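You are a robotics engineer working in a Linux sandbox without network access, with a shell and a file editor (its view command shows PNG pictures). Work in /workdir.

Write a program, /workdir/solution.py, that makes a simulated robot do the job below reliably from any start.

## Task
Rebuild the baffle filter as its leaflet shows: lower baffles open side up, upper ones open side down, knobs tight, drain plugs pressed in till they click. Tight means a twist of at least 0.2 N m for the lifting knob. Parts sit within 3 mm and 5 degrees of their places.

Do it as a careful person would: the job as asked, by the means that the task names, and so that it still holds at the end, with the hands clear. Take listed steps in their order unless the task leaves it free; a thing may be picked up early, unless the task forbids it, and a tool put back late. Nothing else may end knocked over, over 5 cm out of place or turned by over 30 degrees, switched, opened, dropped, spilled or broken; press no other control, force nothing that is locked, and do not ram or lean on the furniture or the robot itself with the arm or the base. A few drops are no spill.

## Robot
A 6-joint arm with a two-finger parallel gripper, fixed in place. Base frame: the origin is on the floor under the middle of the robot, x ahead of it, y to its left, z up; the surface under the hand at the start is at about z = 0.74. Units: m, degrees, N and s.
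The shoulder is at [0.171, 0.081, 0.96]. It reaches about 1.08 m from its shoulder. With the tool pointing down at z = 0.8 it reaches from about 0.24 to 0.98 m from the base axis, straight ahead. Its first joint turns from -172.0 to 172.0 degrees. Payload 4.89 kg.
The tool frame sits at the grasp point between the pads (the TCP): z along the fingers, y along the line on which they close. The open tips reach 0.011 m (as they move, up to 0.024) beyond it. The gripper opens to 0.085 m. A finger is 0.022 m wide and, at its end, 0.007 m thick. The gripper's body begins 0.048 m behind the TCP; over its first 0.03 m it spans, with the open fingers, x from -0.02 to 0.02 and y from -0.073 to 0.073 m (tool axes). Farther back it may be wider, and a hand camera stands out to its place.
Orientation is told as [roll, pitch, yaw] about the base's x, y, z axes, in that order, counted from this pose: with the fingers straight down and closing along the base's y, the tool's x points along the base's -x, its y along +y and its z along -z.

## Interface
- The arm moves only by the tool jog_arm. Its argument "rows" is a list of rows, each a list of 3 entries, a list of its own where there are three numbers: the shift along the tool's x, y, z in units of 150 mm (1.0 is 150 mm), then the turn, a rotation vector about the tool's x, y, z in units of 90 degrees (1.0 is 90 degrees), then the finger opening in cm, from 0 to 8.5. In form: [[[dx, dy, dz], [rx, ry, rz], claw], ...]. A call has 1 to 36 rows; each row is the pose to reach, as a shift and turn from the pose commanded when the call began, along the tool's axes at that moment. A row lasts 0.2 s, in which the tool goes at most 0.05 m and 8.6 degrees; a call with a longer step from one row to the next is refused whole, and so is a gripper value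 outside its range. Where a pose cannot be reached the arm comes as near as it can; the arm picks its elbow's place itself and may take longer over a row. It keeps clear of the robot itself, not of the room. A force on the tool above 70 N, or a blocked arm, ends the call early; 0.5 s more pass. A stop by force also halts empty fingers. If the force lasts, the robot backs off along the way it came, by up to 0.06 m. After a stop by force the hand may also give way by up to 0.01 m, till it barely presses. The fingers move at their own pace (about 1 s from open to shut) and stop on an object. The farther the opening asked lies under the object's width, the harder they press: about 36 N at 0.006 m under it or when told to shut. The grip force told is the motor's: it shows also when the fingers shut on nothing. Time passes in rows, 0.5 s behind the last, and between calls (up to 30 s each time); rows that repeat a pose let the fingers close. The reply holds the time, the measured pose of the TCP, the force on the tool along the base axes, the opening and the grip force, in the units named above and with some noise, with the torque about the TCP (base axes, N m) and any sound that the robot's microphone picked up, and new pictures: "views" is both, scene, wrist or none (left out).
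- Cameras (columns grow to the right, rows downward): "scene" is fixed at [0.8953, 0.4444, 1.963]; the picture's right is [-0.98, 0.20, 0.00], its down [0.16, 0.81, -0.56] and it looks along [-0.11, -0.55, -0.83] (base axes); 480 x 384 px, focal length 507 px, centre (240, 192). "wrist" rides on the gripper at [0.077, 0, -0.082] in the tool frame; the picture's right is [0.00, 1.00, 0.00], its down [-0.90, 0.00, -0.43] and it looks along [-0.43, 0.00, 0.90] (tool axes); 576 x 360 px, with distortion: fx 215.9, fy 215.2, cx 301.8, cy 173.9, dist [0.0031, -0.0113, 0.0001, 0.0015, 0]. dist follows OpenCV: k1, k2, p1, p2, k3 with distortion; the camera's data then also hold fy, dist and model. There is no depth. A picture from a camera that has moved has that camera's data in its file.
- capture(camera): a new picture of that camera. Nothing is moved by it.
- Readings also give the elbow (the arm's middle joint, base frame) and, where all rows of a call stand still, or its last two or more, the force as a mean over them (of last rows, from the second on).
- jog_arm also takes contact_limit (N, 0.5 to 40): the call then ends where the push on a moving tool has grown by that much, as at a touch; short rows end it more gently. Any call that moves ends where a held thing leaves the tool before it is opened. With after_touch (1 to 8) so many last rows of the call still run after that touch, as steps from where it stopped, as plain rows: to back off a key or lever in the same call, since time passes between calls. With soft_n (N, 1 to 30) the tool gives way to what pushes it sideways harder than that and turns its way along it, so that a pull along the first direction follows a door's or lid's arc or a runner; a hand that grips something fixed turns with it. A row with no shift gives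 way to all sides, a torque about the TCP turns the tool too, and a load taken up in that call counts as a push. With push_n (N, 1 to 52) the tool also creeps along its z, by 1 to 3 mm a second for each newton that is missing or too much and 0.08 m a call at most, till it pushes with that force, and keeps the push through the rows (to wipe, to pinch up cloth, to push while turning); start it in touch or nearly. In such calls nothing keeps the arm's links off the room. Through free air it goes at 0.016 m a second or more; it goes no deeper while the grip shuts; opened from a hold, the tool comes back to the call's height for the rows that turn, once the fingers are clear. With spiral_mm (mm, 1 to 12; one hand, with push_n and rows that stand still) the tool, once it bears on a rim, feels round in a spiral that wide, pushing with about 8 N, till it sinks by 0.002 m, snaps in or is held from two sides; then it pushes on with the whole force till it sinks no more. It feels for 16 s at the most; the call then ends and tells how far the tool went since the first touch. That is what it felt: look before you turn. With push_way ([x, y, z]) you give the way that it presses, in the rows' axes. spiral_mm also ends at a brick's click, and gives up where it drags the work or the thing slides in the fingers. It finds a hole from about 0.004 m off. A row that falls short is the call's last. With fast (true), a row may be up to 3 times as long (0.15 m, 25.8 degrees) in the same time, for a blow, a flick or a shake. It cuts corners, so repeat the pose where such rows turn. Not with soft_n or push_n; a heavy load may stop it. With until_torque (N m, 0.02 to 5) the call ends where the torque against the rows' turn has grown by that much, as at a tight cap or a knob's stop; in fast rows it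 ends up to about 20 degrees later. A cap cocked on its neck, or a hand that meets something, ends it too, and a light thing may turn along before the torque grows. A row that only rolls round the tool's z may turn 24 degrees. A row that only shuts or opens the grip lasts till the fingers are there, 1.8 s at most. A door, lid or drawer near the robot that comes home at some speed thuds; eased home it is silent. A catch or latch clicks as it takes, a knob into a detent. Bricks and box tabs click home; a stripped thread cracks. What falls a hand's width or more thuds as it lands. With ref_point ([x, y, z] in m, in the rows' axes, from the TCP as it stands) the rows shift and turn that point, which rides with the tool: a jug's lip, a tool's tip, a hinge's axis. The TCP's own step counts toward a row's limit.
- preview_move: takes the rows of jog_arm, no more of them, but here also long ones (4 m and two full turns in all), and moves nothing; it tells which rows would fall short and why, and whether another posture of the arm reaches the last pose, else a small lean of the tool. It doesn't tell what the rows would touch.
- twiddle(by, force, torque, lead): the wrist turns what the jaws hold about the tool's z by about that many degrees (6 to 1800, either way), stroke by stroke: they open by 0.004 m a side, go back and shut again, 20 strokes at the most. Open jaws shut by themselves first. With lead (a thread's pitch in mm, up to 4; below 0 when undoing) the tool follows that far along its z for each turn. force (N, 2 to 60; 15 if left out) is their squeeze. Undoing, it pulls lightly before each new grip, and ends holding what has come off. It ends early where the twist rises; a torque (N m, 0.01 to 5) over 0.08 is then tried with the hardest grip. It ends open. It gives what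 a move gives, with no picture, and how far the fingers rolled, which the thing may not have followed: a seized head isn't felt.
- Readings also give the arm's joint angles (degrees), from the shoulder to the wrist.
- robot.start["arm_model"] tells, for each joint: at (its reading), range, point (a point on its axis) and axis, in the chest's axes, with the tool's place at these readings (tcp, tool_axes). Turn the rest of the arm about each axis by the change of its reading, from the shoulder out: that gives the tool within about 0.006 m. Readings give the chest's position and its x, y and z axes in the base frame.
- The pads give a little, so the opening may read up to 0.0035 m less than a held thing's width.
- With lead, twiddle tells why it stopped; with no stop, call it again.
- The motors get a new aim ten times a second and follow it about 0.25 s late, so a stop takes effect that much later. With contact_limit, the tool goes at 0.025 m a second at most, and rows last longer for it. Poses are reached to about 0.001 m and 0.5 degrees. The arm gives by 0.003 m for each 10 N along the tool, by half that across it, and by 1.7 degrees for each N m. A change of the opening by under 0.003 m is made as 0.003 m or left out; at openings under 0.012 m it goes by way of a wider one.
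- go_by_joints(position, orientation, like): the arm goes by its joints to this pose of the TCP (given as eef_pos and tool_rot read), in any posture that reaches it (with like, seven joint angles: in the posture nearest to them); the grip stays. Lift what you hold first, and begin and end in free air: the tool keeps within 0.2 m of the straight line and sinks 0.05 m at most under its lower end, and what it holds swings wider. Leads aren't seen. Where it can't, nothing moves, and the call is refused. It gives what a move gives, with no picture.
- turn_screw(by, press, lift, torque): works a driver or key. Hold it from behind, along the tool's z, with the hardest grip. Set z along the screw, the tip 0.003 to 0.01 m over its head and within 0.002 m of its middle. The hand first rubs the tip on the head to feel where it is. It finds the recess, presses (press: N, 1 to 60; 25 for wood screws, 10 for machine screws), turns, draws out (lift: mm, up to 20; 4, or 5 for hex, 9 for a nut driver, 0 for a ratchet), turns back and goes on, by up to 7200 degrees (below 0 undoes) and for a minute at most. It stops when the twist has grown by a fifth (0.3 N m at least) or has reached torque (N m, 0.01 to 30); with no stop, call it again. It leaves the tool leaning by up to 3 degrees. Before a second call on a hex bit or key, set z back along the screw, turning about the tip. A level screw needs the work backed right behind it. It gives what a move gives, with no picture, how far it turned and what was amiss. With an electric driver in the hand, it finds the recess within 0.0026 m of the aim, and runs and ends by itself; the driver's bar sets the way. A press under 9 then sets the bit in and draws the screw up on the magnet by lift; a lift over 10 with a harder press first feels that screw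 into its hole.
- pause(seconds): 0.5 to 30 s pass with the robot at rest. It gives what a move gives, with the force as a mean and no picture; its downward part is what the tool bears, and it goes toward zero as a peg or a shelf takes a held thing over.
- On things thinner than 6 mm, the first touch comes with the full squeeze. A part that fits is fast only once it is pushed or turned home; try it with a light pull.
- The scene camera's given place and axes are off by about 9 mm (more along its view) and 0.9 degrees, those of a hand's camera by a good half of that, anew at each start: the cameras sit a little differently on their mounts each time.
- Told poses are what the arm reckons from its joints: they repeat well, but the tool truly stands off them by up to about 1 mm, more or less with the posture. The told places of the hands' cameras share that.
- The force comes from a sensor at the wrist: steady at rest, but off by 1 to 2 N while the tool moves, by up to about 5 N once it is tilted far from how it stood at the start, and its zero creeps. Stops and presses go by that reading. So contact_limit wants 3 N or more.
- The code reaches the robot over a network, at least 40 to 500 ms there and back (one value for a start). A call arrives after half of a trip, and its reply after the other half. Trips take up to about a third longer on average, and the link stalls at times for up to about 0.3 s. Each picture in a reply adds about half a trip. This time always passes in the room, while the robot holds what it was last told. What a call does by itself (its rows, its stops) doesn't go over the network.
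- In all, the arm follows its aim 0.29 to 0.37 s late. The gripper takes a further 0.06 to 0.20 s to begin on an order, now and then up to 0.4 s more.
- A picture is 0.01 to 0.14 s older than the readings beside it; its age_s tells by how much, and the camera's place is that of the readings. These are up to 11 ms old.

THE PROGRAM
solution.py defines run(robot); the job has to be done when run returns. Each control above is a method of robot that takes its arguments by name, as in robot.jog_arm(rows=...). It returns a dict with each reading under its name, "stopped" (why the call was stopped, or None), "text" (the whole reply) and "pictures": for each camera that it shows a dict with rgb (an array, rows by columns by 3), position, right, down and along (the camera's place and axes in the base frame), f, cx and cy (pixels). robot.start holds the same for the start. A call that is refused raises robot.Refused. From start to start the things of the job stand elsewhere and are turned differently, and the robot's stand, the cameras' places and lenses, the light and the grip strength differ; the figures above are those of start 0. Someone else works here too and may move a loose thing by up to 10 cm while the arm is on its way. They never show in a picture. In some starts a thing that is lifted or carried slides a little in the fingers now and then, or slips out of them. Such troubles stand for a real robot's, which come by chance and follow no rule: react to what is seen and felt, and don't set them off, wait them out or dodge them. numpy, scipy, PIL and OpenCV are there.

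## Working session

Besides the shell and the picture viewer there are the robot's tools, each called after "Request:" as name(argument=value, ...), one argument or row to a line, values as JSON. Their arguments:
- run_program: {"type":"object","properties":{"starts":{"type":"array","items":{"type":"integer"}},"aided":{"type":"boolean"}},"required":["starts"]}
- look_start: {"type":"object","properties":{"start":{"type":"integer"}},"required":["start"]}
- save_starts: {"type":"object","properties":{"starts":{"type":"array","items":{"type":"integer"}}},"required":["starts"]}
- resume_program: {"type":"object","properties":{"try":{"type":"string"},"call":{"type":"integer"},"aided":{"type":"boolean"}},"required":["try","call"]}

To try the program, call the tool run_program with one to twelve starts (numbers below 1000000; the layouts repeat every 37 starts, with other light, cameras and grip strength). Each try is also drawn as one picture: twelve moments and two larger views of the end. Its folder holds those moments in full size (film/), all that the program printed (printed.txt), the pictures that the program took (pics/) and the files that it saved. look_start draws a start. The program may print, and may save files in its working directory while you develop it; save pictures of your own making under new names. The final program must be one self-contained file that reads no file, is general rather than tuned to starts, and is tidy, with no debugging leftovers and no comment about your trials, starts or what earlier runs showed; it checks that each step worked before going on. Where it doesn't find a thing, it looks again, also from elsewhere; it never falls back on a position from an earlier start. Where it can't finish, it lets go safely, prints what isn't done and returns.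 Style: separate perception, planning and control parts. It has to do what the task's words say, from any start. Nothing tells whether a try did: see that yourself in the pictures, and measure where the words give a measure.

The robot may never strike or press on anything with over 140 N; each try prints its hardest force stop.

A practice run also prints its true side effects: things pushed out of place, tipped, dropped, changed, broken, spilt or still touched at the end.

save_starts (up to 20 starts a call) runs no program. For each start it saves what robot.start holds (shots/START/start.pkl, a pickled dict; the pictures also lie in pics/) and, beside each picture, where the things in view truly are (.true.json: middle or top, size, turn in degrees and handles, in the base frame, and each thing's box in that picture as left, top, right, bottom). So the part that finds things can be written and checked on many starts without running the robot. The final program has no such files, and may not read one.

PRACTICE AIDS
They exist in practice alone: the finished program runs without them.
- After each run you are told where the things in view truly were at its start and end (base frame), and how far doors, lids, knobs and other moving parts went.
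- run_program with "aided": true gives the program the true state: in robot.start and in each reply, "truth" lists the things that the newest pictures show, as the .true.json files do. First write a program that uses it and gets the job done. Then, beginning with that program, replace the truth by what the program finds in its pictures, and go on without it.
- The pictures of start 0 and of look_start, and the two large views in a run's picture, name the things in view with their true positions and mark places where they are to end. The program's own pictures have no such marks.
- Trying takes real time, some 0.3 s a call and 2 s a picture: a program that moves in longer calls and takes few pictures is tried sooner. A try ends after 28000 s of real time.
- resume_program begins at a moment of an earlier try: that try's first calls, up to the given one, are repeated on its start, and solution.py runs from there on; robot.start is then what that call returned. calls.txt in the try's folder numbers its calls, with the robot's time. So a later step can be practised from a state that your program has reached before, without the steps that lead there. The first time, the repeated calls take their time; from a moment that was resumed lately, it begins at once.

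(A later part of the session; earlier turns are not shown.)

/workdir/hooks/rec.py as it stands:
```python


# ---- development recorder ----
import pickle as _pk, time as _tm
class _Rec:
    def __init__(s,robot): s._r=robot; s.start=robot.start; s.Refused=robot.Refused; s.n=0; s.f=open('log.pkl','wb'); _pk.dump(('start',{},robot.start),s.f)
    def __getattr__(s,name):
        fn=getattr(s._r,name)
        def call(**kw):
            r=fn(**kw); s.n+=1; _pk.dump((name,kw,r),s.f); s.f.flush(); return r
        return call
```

View /workdir/v/a.png

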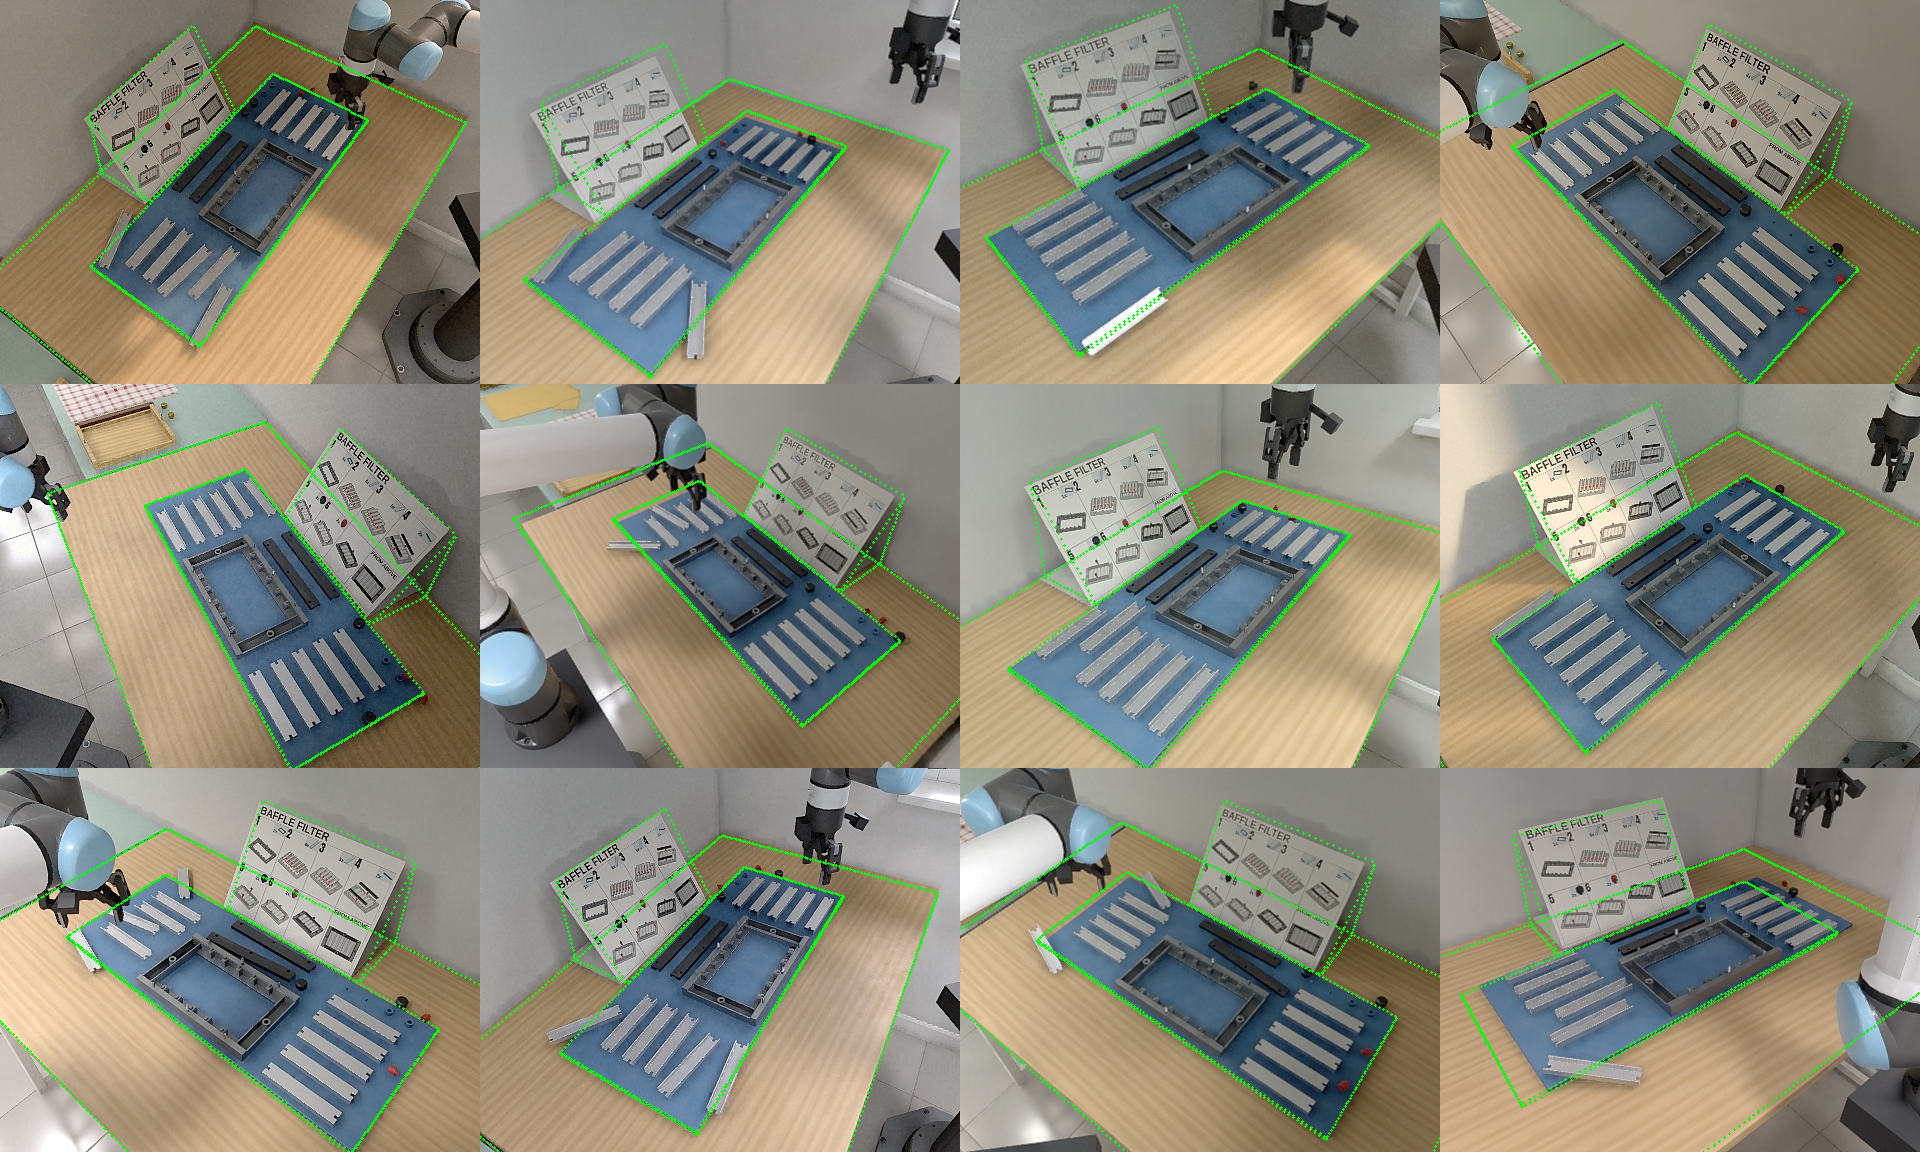

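```bash
cd /workdir; ls; wc -l src/*; cat build.sh; cat src/a_geometry.py
```

```text
build.sh
corr5.npy
dimframe.py
dimparts.py
dv.py
explore_base.py
fitlib.py
framefit.pkl
framefit2.pkl
geo.py
hooks
mask5.npy
mont.py
pics
prog.py
runs
shots
solution.py
src
start0
stats.py
t.py
t2.py
v
  276 src/a_geometry.py
  231 src/b_view.py
   81 src/c_bench.py
  214 src/g_space.py
  110 src/m_control.py
  912 total
#!/bin/bash
cd /workdir; cat src/[a-y]_*.py > prog.py
if [ "$1" = final ]; then cp prog.py solution.py; elif [ -n "$1" ]; then cat prog.py hooks/rec.py hooks/$1.py > solution.py; fi
"""Rebuilds the baffle filter: lower baffles, upper baffles, keeper bars, knobs, plugs.

The file has five parts:
  Geometry    rigid poses and the shapes of the parts, the bench and the hand
  Perception  finding the bench, the frame and the parts by fitting their edges to pictures
  Planning    reach, clearance, grasps, places to set a part down and ways between them
  Control     the calls to the robot
  Job         the steps of the leaflet, each checked before the next

Lengths are in metres and angles in degrees; shapes are drawn in millimetres.
A pose is a 4 x 4 matrix in the base frame unless its name says otherwise.
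"""
from collections import namedtuple
from dataclasses import dataclass
from functools import cached_property, lru_cache
from itertools import product

import cv2
import numpy as np
from scipy.optimize import linprog
from scipy.spatial import ConvexHull
from scipy.spatial.transform import Rotation

# =====================================================================================
# Geometry
# =====================================================================================

MM = 0.001
UP = np.array([0.0, 0.0, 1.0])
FINGERS_DOWN = np.diag([-1.0, 1.0, -1.0, 1.0])


def make_pose(position=(0, 0, 0), axes=np.eye(3)):
    """A pose, or a stack of poses, from positions and axes."""
    position, axes = np.asarray(position, float), np.asarray(axes, float)
    pose = np.zeros(np.broadcast_shapes(position.shape[:-1], axes.shape[:-2]) + (4, 4))
    pose[..., :3, :3], pose[..., :3, 3], pose[..., 3, 3] = axes, position, 1
    return pose


def shift(x=0.0, y=0.0, z=0.0):
    return make_pose(np.stack(np.broadcast_arrays(x, y, z), -1))


def spin(axis, degrees):
    vector = np.multiply.outer(degrees, np.eye(3)["xyz".index(axis)])
    return make_pose(axes=Rotation.from_rotvec(vector, degrees=True).as_matrix())


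def inverse(pose):
    return np.linalg.inv(pose)


def carry(pose, points):
    """Points given in a pose's own axes, told in the axes that the pose is given in."""
    return np.asarray(points) @ pose[:3, :3].T + pose[:3, 3]


def unit(vectors):
    return vectors / np.maximum(np.linalg.norm(vectors, axis=-1, keepdims=True), 1e-12)


def dot(a, b):
    return (a * b).sum(-1)


def angle_between(a, b):
    return np.degrees(np.arccos(np.clip(dot(unit(a), unit(b)), -1, 1)))


def distance(a, b):
    return np.linalg.norm(a[..., :3, 3] - b[..., :3, 3], axis=-1)


def heading(pose):
    """The direction of a pose's x axis about the vertical."""
    return np.degrees(np.arctan2(pose[1, 0], pose[0, 0]))


def tool_pose(reading):
    axes = Rotation.from_euler("xyz", reading["tool_rot"], degrees=True).as_matrix()
    return make_pose(reading["eef_pos"], axes) @ FINGERS_DOWN


def nudged(pose, step):
    """The pose shifted by step[:3] and turned about its origin by step[3:] (radians)."""
    return make_pose(pose[:3, 3] + step[:3], Rotation.from_rotvec(step[3:]).as_matrix() @ pose[:3, :3])


def step_between(start, goal):
    """The step that nudges one pose into another."""
    turn = Rotation.from_matrix(goal[:3, :3] @ start[:3, :3].T).as_rotvec()
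    return np.r_[goal[:3, 3] - start[:3, 3], turn]


def aligning(a, b):
    """The least rotation that brings direction a onto direction b."""
    return Rotation.from_rotvec(unit(np.cross(a, b)) * angle_between(a, b), degrees=True).as_matrix()


def box(x0, x1, y0, y1, z0, z1):
    return np.array(list(product((x0, x1), (y0, y1), (z0, z1))), float)


def turned(profile, x=0.0, y=0.0, sides=20):
    """Corners of a body turned about an upright axis, from its (radius, height) profile."""
    angles = np.arange(sides) * 2 * np.pi / sides
    return np.array([(x + r * np.cos(a), y + r * np.sin(a), z) for r, z in profile for a in angles])


def with_twins(solids):
    """The solids and their copies, half a turn about z."""
    return [np.array(solid, float) * sign for solid in solids for sign in ((1, 1, 1), (-1, -1, 1))]


class Shape:
    """A union of convex solids, with sample points along the edges that a camera can see.

    Holes are drawn as solids too; they show their rim and hide nothing.
    """

    def __init__(self, solids, holes=(), spacing=1.5):
        pieces = [self._sample(np.asarray(corners) * MM, spacing * MM) for corners in (*solids, *holes)]
        bodies = pieces[:len(solids)]
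        self.corners = [np.asarray(corners) * MM for corners in solids]
        self.outlines = [np.vstack([corners, edges[:, 0]]) for corners, (_, edges) in zip(self.corners, bodies)]
        self.planes = np.vstack([planes for planes, _ in bodies]).astype(np.float32)
        self.first_planes = np.cumsum([0] + [len(planes) for planes, _ in bodies[:-1]])
        edges = [edges[~self._flush(edges)] for _, edges in bodies]
        for _, rim in pieces[len(solids):]:
            edges.append(rim[(np.abs(rim[:, 2:, 2]) > 0.99).any(1)])
        self.points, self.tangents, self.normals_a, self.normals_b = np.vstack(edges).transpose(1, 0, 2)
        self.creased = dot(self.normals_a, self.normals_b) < 0.85

    @staticmethod
    def _sample(corners, spacing):
        """The faces of a convex solid, and (point, tangent, normal, normal) along its edges."""
        hull = ConvexHull(corners)
        face = (hull.equations[:, :3] @ hull.equations[:, :3].T > 0.9995).argmax(1)
        samples = []
        for i, neighbours in enumerate(hull.neighbors):
            for opposite, j in enumerate(neighbours):
                if j > i and face[i] != face[j]:
                    a, b = corners[np.delete(hull.simplices[i], opposite)]
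                    count = max(1, round((np.linalg.norm(b - a) / spacing) ** 0.7))
                    rest = (unit(b - a), hull.equations[i, :3], hull.equations[j, :3])
                    samples += [(a + (b - a) * (k + 0.5) / count, *rest) for k in range(count)]
        return hull.equations[np.unique(face)], np.array(samples)

    def _flush(self, edges):
        """Which edge samples lie where two solids run smoothly into each other."""
        points, _, a, b = edges.transpose(1, 0, 2)
        flush = np.zeros(len(points), bool)
        for normal, other in ((a, b), (b, a)):
            outward = unit(other - normal * dot(normal, other)[:, None]) * 0.2 * MM
            above = points + normal * 0.05 * MM
            flush |= self.contains(above - outward) & ~self.contains(above + outward)
        return flush

    def contains(self, points):
        heights = points @ self.planes[:, :3].T + self.planes[:, 3]
        return (np.maximum.reduceat(heights, self.first_planes, axis=1) < 0).any(1)

    def hides(self, points, eye):
        """Which points this shape hides from the eye; both are in the shape's own axes."""
        normals, offsets = self.planes[:, :3].T, self.planes[:, 3] + 0.03 * MM
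        near = (points + unit(eye - points) * 0.3 * MM).astype(np.float32) @ normals + offsets
        fall = near - (eye.astype(np.float32) @ normals + offsets)
        crossing = near / np.where(np.abs(fall) < 1e-9, 1e-9, fall)
        enters = np.maximum.reduceat(np.where(fall > -1e-9, crossing, 0), self.first_planes, axis=1)
        leaves = np.minimum.reduceat(np.where(fall > -1e-9, 1, crossing), self.first_planes, axis=1)
        return (np.maximum(enters, 0) < np.minimum(leaves, 1)).any(1)

    def visible(self, eye):
        """Indices of the edge samples that show as outlines or creases from the eye."""
        a, b = (dot(eye - self.points, normals) > 0 for normals in (self.normals_a, self.normals_b))
        index = np.flatnonzero((a != b) | (self.creased & a))
        return index[~self.hides(self.points[index], eye)]


def frame_shape():
    """The frame: x along it, y across it, z up from its underside."""
    solids = [
        [(x, y, z) for x in (-164, 164) for y, z in ((86, 0), (102, 0), (102, 28), (88, 28), (86, 24))],
        box(-130.6, 130.6, 66, 86, 0, 6),
        [(x, y, z) for y in (-86, 86) for x, z in ((130.6, 0), (135, 0), (135, 22), (132.6, 22), (130.6, 16.5))],
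        box(160.6, 164, -86, 86, 0, 22),
        box(135, 160.6, -86, 86, 0, 3),
        turned([(9.15, 3), (9.15, 22)], x=147.4),
        turned([(2.95, 28), (2.95, 50)], y=94, sides=10),
    ]
    for x in (-110, 110):
        solids.append(turned([(2.9, 28), (2.9, 40), (1.9, 42)], x, 94, sides=10))
    for x in range(-92, 93, 46):
        post, tab = ((7.15, 6), (7.15, 20), (5.15, 26)), ((2.7, 26), (1.3, 32))
        for start, profile in ((72, post), (79, tab)):
            solids.append([(x + side * w, y, z) for side in (-1, 1) for y in (start, 86) for w, z in profile])
    return Shape(with_twins(solids), with_twins([turned([(5.45, 19), (5.45, 22)], x=147.4)]), spacing=2.5)


FRAME = frame_shape()

# The bench: x toward the leaflet, y to the left, z up from the middle of the mat's top.
MAT_SIZE = np.array([359, 878]) * MM
MAT_THICKNESS = 10 * MM
TABLE_HEIGHT = 0.74
TABLE_FRONT, BACK_WALL, RIGHT_WALL, TABLE_LEFT = -0.44, 0.374, -0.62, 0.65
MAT = Shape([box(-179.5, 179.5, -439, 439, -10, 0)])
HOLDERS = Shape([turned([(2.5, 0), (2.5, 9)], 148.5, y, sides=8) for y in (-226, -276)]
                + [turned([(7.5, 0), (7.5, 12)], 148.5, y, sides=12) for y in (-336, -386)])
LEAFLET_FOOT, LEAFLET_SIDES, LEAFLET_SLOPE = 0.192, (-0.232, 0.196), 1.83
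LEAFLET = Shape([[(x, y, z) for y in (-232, 196) for x, z in ((192, -10), (340, 260), (374, -10))]], spacing=4)

Kind = namedtuple("Kind", "name shape round")

# Each part has its origin where it is held, and z up as it finally sits; a baffle opens toward z.
BAFFLE = Kind("baffle", Shape(
    with_twins([box(-85, 85, 13.7, 15, -7, 7), box(-85, 85, 3.25, 13.7, -7, -5.7)])
    + [box(-77, 77, -3.25, 3.25, -7, -5.7)]), round=False)
BAR = Kind("keeper bar", Shape(
    [box(-128, 128, -14.8, 14.8, -5.4, 5.4)],
    [turned([(3.65, 2), (3.65, 5.4)], x, 7.7, sides=16) for x in (-110, 0, 110)]), round=False)
KNOB = Kind("knob", Shape(
    [turned([(11, -8.5), (13.7, -6), (13.7, 6), (11, 9)]), turned([(6.3, -18), (6.3, -8.5)])]), round=True)
PLUG = Kind("drain plug", Shape(
    [turned([(7.9, -6.1), (7.9, 6.1)]), turned([(2.9, -15.2), (4.2, -13), (4.2, -6.1)])]), round=True)


@dataclass(eq=False)
class Thing:
    """Something with a shape at a pose. A loose part also keeps the views that it was measured in."""
    shape: Shape
    pose: np.ndarray
    kind: Kind = None
    views: tuple = ()

    @property
    def position(self):
        return self.pose[:3, 3]

    def hides(self, points, eye):
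        into = inverse(self.pose)
        return self.shape.hides(carry(into, points), carry(into, eye))


def tip_depth(opening):
    """How far the fingertips stand out beyond the TCP at this opening."""
    return np.sqrt(0.0575 ** 2 - (opening / 2 - 0.0057) ** 2) - 0.033


def finger_solids(opening):
    """Pads and linkages of both fingers in the tool's axes (mm)."""
    face, tip = opening / 2 / MM, tip_depth(opening) / MM
    swing = np.arcsin(0.037 / 0.0575) - np.arcsin((opening / 2 - 0.0057) / 0.0575)
    knuckle = np.array([30.6 + 31.5 * np.cos(swing), -87.3 + 31.5 * np.sin(swing)])

    def slab(half_width, outline):
        return [(x, y, z) for x in (-half_width, half_width) for y, z in outline]

    return with_twins([
        box(-11, 11, face, face + 7.5, tip - 37.5, tip),
        slab(11, [(face + 7.5, tip - 16), (face + 13, tip - 22), (face + 15, tip - 40), (face, tip - 40)]),
        slab(14, [(face + 2, tip - 39), (face + 28, tip - 45), (knuckle[0] + 8, knuckle[1] + 3),
                  (knuckle[0] + 6, knuckle[1] - 8), (25, -90)]),
        slab(19.5, [(face + 1, tip - 43), (face + 12, tip - 39), (20, -80), (7, -76)]),
    ])


PALM = [box(-20, 20, -36, 36, -90, -63), turned([(30, -74), (41, -92), (41, -185)], sides=16)]
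HAND_CAMERA = [box(56, 108, -24, 24, -118, -68), box(35, 70, -10, 10, -128, -95)]
HAND_BLOCK = [box(-66, -35, -20, 20, -132, -84)]


@lru_cache(maxsize=None)
def hand_shape(opening_mm):
    return Shape(finger_solids(opening_mm * MM) + PALM, spacing=6)
```

```bash
cd /workdir; cat src/b_view.py src/c_bench.py
```

```text
# =====================================================================================
# Perception
# =====================================================================================

MAT_WARMTH, WOOD_WARMTH = -0.66, 0.52    # log(red / blue) of mat and table; the parts are near 0


def told_camera(picture):
    left, _, right = np.linalg.svd(np.stack([picture[axis] for axis in ("right", "down", "along")], 1))
    return make_pose(picture["position"], left @ right)


class View:
    """A picture with the pose of its camera. A wrist view also knows the hand in front of the lens."""

    def __init__(self, picture, camera, hand=None):
        self.rgb, self.camera, self.hand = picture["rgb"], camera, hand
        self.focal = np.array([picture["f"], picture.get("fy", picture["f"])])
        self.centre = np.array([picture["cx"], picture["cy"]]) - 0.5
        self.distortion = np.array(picture.get("dist", np.zeros(5)), float)
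        self.hand_margin = 4

    @property
    def eye(self):
        return self.camera[:3, 3]

    def move_camera(self, camera, hand_margin=4):
        self.camera, self.hand_margin = camera, hand_margin
        self.__dict__.pop("clear", None)

    def project(self, points):
        """Pixels of points in the base frame; what the lens cannot see lands far outside."""
        local = (points - self.eye) @ self.camera[:3, :3]
        depth = np.maximum(local[..., 2], 1e-4)
        x, y = local[..., 0] / depth, local[..., 1] / depth
        k1, k2, p1, p2, k3 = self.distortion
        r2 = x * x + y * y
        inner = np.minimum(r2, 3.5)
        gain = 1 + inner * (k1 + inner * (k2 + inner * k3))
        u = x * gain + 2 * p1 * x * y * inner / np.maximum(r2, 1e-12) + p2 * (inner + 2 * np.minimum(x * x, 3.5))
        v = y * gain + 2 * p2 * x * y * inner / np.maximum(r2, 1e-12) + p1 * (inner + 2 * np.minimum(y * y, 3.5))
        return np.clip(np.stack([u, v], -1) * self.focal + self.centre, -5000, 5000)

    def sample(self, image, pixels):
        """An image of this view's size, read at a table of pixels."""
        pixels = pixels.astype(np.float32)
        return cv2.remap(image, pixels[..., 0], pixels[..., 1], cv2.INTER_LINEAR)

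    def shows(self, pixels):
        """Which pixels lie inside the picture and clear of the hand."""
        return self.sample(self.clear, pixels[None])[0] > 0.99 if len(pixels) else np.zeros(0, bool)

    def silhouette(self, things, grow=0):
        mask = np.zeros(self.rgb.shape[:2], np.uint8)
        for thing in things:
            for outline in thing.shape.outlines:
                points = carry(thing.pose, outline)
                points = points[(points - self.eye) @ self.camera[:3, 2] > 5 * MM]
                if len(points) > 2:
                    hull = cv2.convexHull(np.round(self.project(points) * 8).astype(np.int32))
                    cv2.fillConvexPoly(mask, hull, 1, shift=3)
        disc = cv2.getStructuringElement(cv2.MORPH_ELLIPSE, (2 * grow + 1, 2 * grow + 1))
        return cv2.dilate(mask, disc) > 0

    @cached_property
    def clear(self):
        clear = np.zeros(self.rgb.shape[:2], np.float32)
        clear[3:-3, 3:-3] = 1
        if self.hand is not None:
            clear[self.silhouette([self.hand], self.hand_margin)] = 0
        return clear

    @cached_property
    def smooth(self):
        """The picture on a scale that gives dark and bright edges a like weight."""
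        return 10 * np.sqrt(cv2.GaussianBlur(self.rgb.astype(np.float32), (0, 0), 0.7) + 10)

    @cached_property
    def grain(self):
        slope = np.linalg.norm(self.smooth[:, 1:] - self.smooth[:, :-1], axis=2)
        return float(np.median(slope))

    @cached_property
    def logs(self):
        return np.log(cv2.GaussianBlur(self.rgb.astype(np.float32), (0, 0), 0.9) + 6)

    @cached_property
    def warmth(self):
        """Red over blue with the colour cast taken out: -1 on the mat, 0 on grey, 1 on the table."""
        warmth = self.logs[..., 0] - self.logs[..., 2]
        few = warmth[::4, ::4]
        casts = np.r_[few[few < MAT_WARMTH / 2] - MAT_WARMTH, few[few > WOOD_WARMTH / 2] - WOOD_WARMTH, 0]
        warmth = warmth - np.median(casts)
        return warmth / np.where(warmth < 0, -MAT_WARMTH, WOOD_WARMTH)

    @cached_property
    def grey(self):
        """How surely each pixel is neither mat nor table (0 to 1)."""
        return np.clip((0.7 - np.abs(self.warmth)) / 0.35, 0, 1)

    @cached_property
    def red(self):
        """How surely each pixel is red (0 to 1)."""
        red, green, blue = self.logs.transpose(2, 0, 1)
        return np.clip((red - green - np.abs(green - blue) - 0.15) / 0.3, 0, 1)

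    @cached_property
    def light(self):
        return self.logs.mean(2)


# Edge samples of a shape (own axes) with the picture edges found next to them.
Matches = namedtuple("Matches", "points pixels normals strength")

# What is known of a pose beforehand: spreads of shift and turn along the given axes.
Prior = namedtuple("Prior", "pose axes shift turn")


def match_edges(view, shape, pose, reach, blockers=()):
    """For each edge sample in sight, the most likely picture edge within reach (pixels) across it."""
    index = shape.visible(carry(inverse(pose), view.eye))
    points = carry(pose, shape.points[index])
    pixels = view.project(points)
    along = view.project(points + shape.tangents[index] @ pose[:3, :3].T * 0.1 * MM) - pixels
    keep = np.flatnonzero(view.shows(pixels) & (np.linalg.norm(along, axis=1) > 0.01))
    for thing in blockers:
        keep = keep[~thing.hides(points[keep], view.eye)]
    if not len(keep):
        return Matches(np.zeros((0, 3)), np.zeros((0, 2)), np.zeros((0, 2)), np.zeros(0))
    pixels, along = pixels[keep], unit(along[keep])
    normals = along[:, ::-1] * (-1, 1)
    offsets = np.arange(-reach - 1, reach + 1.01, 0.5)
    across = pixels[:, None] + offsets[:, None] * normals[:, None]
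    profile = sum(view.sample(view.smooth, across + side * along[:, None]) for side in (-1, 0, 1)) / 3
    slope = np.linalg.norm(profile[:, 2:] - profile[:, :-2], axis=2) / view.grain
    offsets, inner = offsets[2:-2], slope[:, 1:-1]
    peaks = (inner >= slope[:, :-2]) & (inner > slope[:, 2:])
    merit = peaks * np.sqrt(inner) * np.exp(-(offsets / reach) ** 2)
    best, rows = merit.argmax(1), np.arange(len(keep))
    before, peak, after = (slope[rows, best + k] for k in range(3))
    found = offsets[best] + 0.25 * np.clip((before - after) / np.minimum(before - 2 * peak + after, -1e-6), -1, 1)
    strength = np.clip((peak - 1.3) / 2, 0, 1) * (merit.max(1) > 0)
    return Matches(shape.points[index[keep]], pixels + normals * found[:, None], normals, strength)


def edge_misses(view, matches, pose):
    """How far (pixels) each sample lies off its edge, and how that changes as the sample shifts."""
    points = carry(pose, matches.points)
    misses = dot(view.project(points) - matches.pixels, matches.normals)
    local = (points - view.eye) @ view.camera[:3, :3]
    pull = matches.normals * view.focal / local[:, 2:]
    slopes = np.c_[pull, -dot(pull, local[:, :2]) / local[:, 2]] @ view.camera[:3, :3].T
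    return points, misses, slopes


def robust_weights(matches, misses, reach):
    return matches.strength / (1 + (3 * misses / reach) ** 2)


def prior_information(prior):
    axes = np.kron(np.eye(2), prior.axes)
    return axes @ np.diag(np.r_[np.array(prior.shift) * MM, np.radians(prior.turn)] ** -2.0) @ axes.T


def fit_pose(shape, views, prior, reaches=(4, 2.5, 1.5), blockers=(), start=None):
    """The pose that lays the shape's edges onto the pictures' edges."""
    pose, information = prior.pose if start is None else start, prior_information(prior)
    for reach in reaches:
        found = [(view, match_edges(view, shape, pose, reach, blockers)) for view in views]
        for _ in range(3):
            normal, pull = information.copy(), information @ step_between(pose, prior.pose)
            for view, matches in found:
                points, misses, slopes = edge_misses(view, matches, pose)
                rows = np.c_[slopes, np.cross(points - pose[:3, 3], slopes)]
                weighted = rows.T * robust_weights(matches, misses, reach)
                normal, pull = normal + weighted @ rows, pull - weighted @ misses
            pose = nudged(pose, np.linalg.solve(normal, pull))
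    return pose


def edge_support(view, shape, pose, blockers=()):
    """The edge samples in sight (own axes) and how well a picture edge bears each one out (0 to 1)."""
    matches = match_edges(view, shape, pose, 2, blockers)
    misses = edge_misses(view, matches, pose)[1]
    return matches.points, matches.strength * np.exp(-(misses / 1.1) ** 2)


class TopView:
    """A view redrawn as a map of one level plane."""

    def __init__(self, view, centre, half_size, cell):
        self.view, self.centre, self.cell = view, centre, cell
        x, y = (np.arange(-half, half, cell) for half in half_size)
        self.local = np.stack(np.broadcast_arrays(x[None], y[:, None], 0.0), -1)
        self.points = carry(centre, self.local)
        self.pixels = view.project(self.points)
        self.seen = self.draw(view.clear) > 0.99

    def draw(self, image):
        return self.view.sample(image.astype(np.float32), self.pixels)

    def rectangle(self, size, yaw, radius):
        """A rectangle about the middle of a square stamp."""
        offsets = np.arange(-radius, radius + 1) * self.cell
        cos, sin = np.cos(np.radians(yaw)), np.sin(np.radians(yaw))
        along, across = offsets * cos + offsets[:, None] * sin, offsets[:, None] * cos - offsets * sin
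        inside = np.minimum(size[0] / 2 - np.abs(along), size[1] / 2 - np.abs(across))
        return np.clip(inside / self.cell + 0.5, 0, 1).astype(np.float32)

    def search(self, evidence, layers, yaws):
        """Best score and yaw, cell by cell, of a stamp made of nested (size, weight) rectangles.

        Each weight is spread over the part of its rectangle that the one before leaves free.
        """
        radius = int(np.hypot(*layers[-1][0]) / 2 / self.cell) + 1
        best, best_yaw = np.full(evidence.shape, -np.inf), np.zeros(evidence.shape)
        for yaw in yaws:
            stamp, inner = 0, 0
            for size, weight in layers:
                outer = self.rectangle(size, yaw, radius)
                stamp, inner = stamp + (outer - inner) * weight / (outer - inner).sum(), outer
            score = cv2.filter2D(evidence.astype(np.float32), -1, stamp, borderType=cv2.BORDER_CONSTANT)
            best_yaw[score > best] = yaw
            best = np.maximum(best, score)
        return best, best_yaw

    def best_pose(self, scores, yaws):
        cell = np.unravel_index(scores.argmax(), scores.shape)
        return self.centre @ shift(*self.local[cell]) @ spin("z", yaws[cell])


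LEVEL = np.eye(3)


def level_prior(pose, height=0.05):
    """The prior for something that lies flat at a known height, anywhere near."""
    return Prior(pose, LEVEL, (50, 50, height), (0.01, 0.01, 10))


def mean_support(views, shape, pose, blockers=()):
    support = np.concatenate([edge_support(view, shape, pose, blockers)[1] for view in views])
    return support.mean() if len(support) >= 12 else 0.0


def find_bench(views, near, half_size, yaws):
    """The bench's pose from the blue mat, or None; its x points away from the robot."""
    maps = [TopView(view, near, half_size, 6 * MM) for view in views]
    blue = np.clip(sum(top.draw(-top.view.warmth) * top.seen for top in maps), -1, 1)
    scores, best_yaws = maps[0].search(blue, [(MAT_SIZE, 1), (MAT_SIZE + 0.07, -1)], yaws)
    if scores.max() < 0.5:
        return None
    bench = maps[0].best_pose(scores, best_yaws)
    bench = fit_pose(MAT, views, level_prior(bench), (10, 6, 4, 2.5, 1.5))
    return bench if bench[:3, 0] @ bench[:3, 3] > 0 else bench @ spin("z", 180)


def find_frame(view, bench, loose=False):
    """The frame's pose from its grey ring, or None. Loose lets it take up the error of the camera's pose."""
    top = TopView(view, bench @ shift(z=14 * MM), (0.36, 0.42), 3 * MM)
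    layers = [((0.250, 0.125), -0.3), ((0.328, 0.204), 1), ((0.362, 0.238), -0.7)]
    scores, yaws = top.search((top.draw(view.grey) - 0.4) * top.seen, layers, range(0, 180, 3))
    pose = top.best_pose(scores, yaws) @ shift(z=-14 * MM)
    prior = Prior(pose, LEVEL, (50, 50, 10), (1, 1, 10)) if loose else level_prior(pose)
    pose = fit_pose(FRAME, [view], prior, (8, 5, 3, 2, 1.5))
    return pose if mean_support([view], FRAME, pose) > 0.45 else None


class WristCamera:
    """Turns replies into views, and measures how the camera really sits on the hand."""

    def __init__(self, start):
        self.told_mount = inverse(tool_pose(start)) @ told_camera(start["pictures"]["wrist"])
        self.mount, self.calibrated = self.told_mount, False

    def view(self, reply):
        picture = reply["pictures"]["wrist"]
        tool = make_pose(reply["eef_pos"], (told_camera(picture) @ inverse(self.told_mount))[:3, :3])
        hand = Thing(hand_shape(round(reply["gripper_width"] / MM)), tool)
        view = View(picture, tool @ self.mount, hand)
        view.hand_margin = 2 if self.calibrated else 20
        return view

    def calibrate(self, views, sightings):
        """Fit the mount and the frame's pose to views of the frame; sightings are its poses view by view."""
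        first = sightings[0]
        twins = [min(pose, pose @ spin("z", 180), key=lambda p: -p[:3, 0] @ first[:3, 0]) for pose in sightings]
        frame = shift(first[0, 3], first[1, 3], TABLE_HEIGHT + MAT_THICKNESS) @ spin("z", heading(first))
        priors = (level_prior(frame, height=0.3), Prior(self.told_mount, LEVEL, (8, 8, 8), (0.7, 0.7, 0.7)))
        information = np.zeros((12, 12))
        information[:6, :6], information[6:, 6:] = map(prior_information, priors)
        found = [match_edges(view, FRAME, pose, 1.5) for view, pose in zip(views, twins)]
        for reach in (60, 20, 6, 2.5, 1.5, 1.5):
            if reach < 3:
                found = [match_edges(view, FRAME, frame, reach) for view in views]
            for _ in range(2):
                normal = information.copy()
                pull = information @ np.r_[step_between(frame, priors[0].pose), step_between(self.mount, self.told_mount)]
                for view, matches in zip(views, found):
                    points, misses, slopes = edge_misses(view, matches, frame)
                    tool_axes = view.hand.pose[:3, :3]
                    rows = np.c_[slopes, np.cross(points - frame[:3, 3], slopes),
                                 -slopes @ tool_axes, -np.cross(points - view.eye, slopes) @ tool_axes]
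                    weighted = rows.T * robust_weights(matches, misses, reach)
                    normal, pull = normal + weighted @ rows, pull - weighted @ misses
                step = np.linalg.solve(normal, pull)
                frame, self.mount = nudged(frame, step[:6]), nudged(self.mount, step[6:])
                for view in views:
                    view.move_camera(view.hand.pose @ self.mount)
        self.calibrated = min(mean_support([view], FRAME, frame) for view in views) > 0.4
        return frame if self.calibrated else None
```

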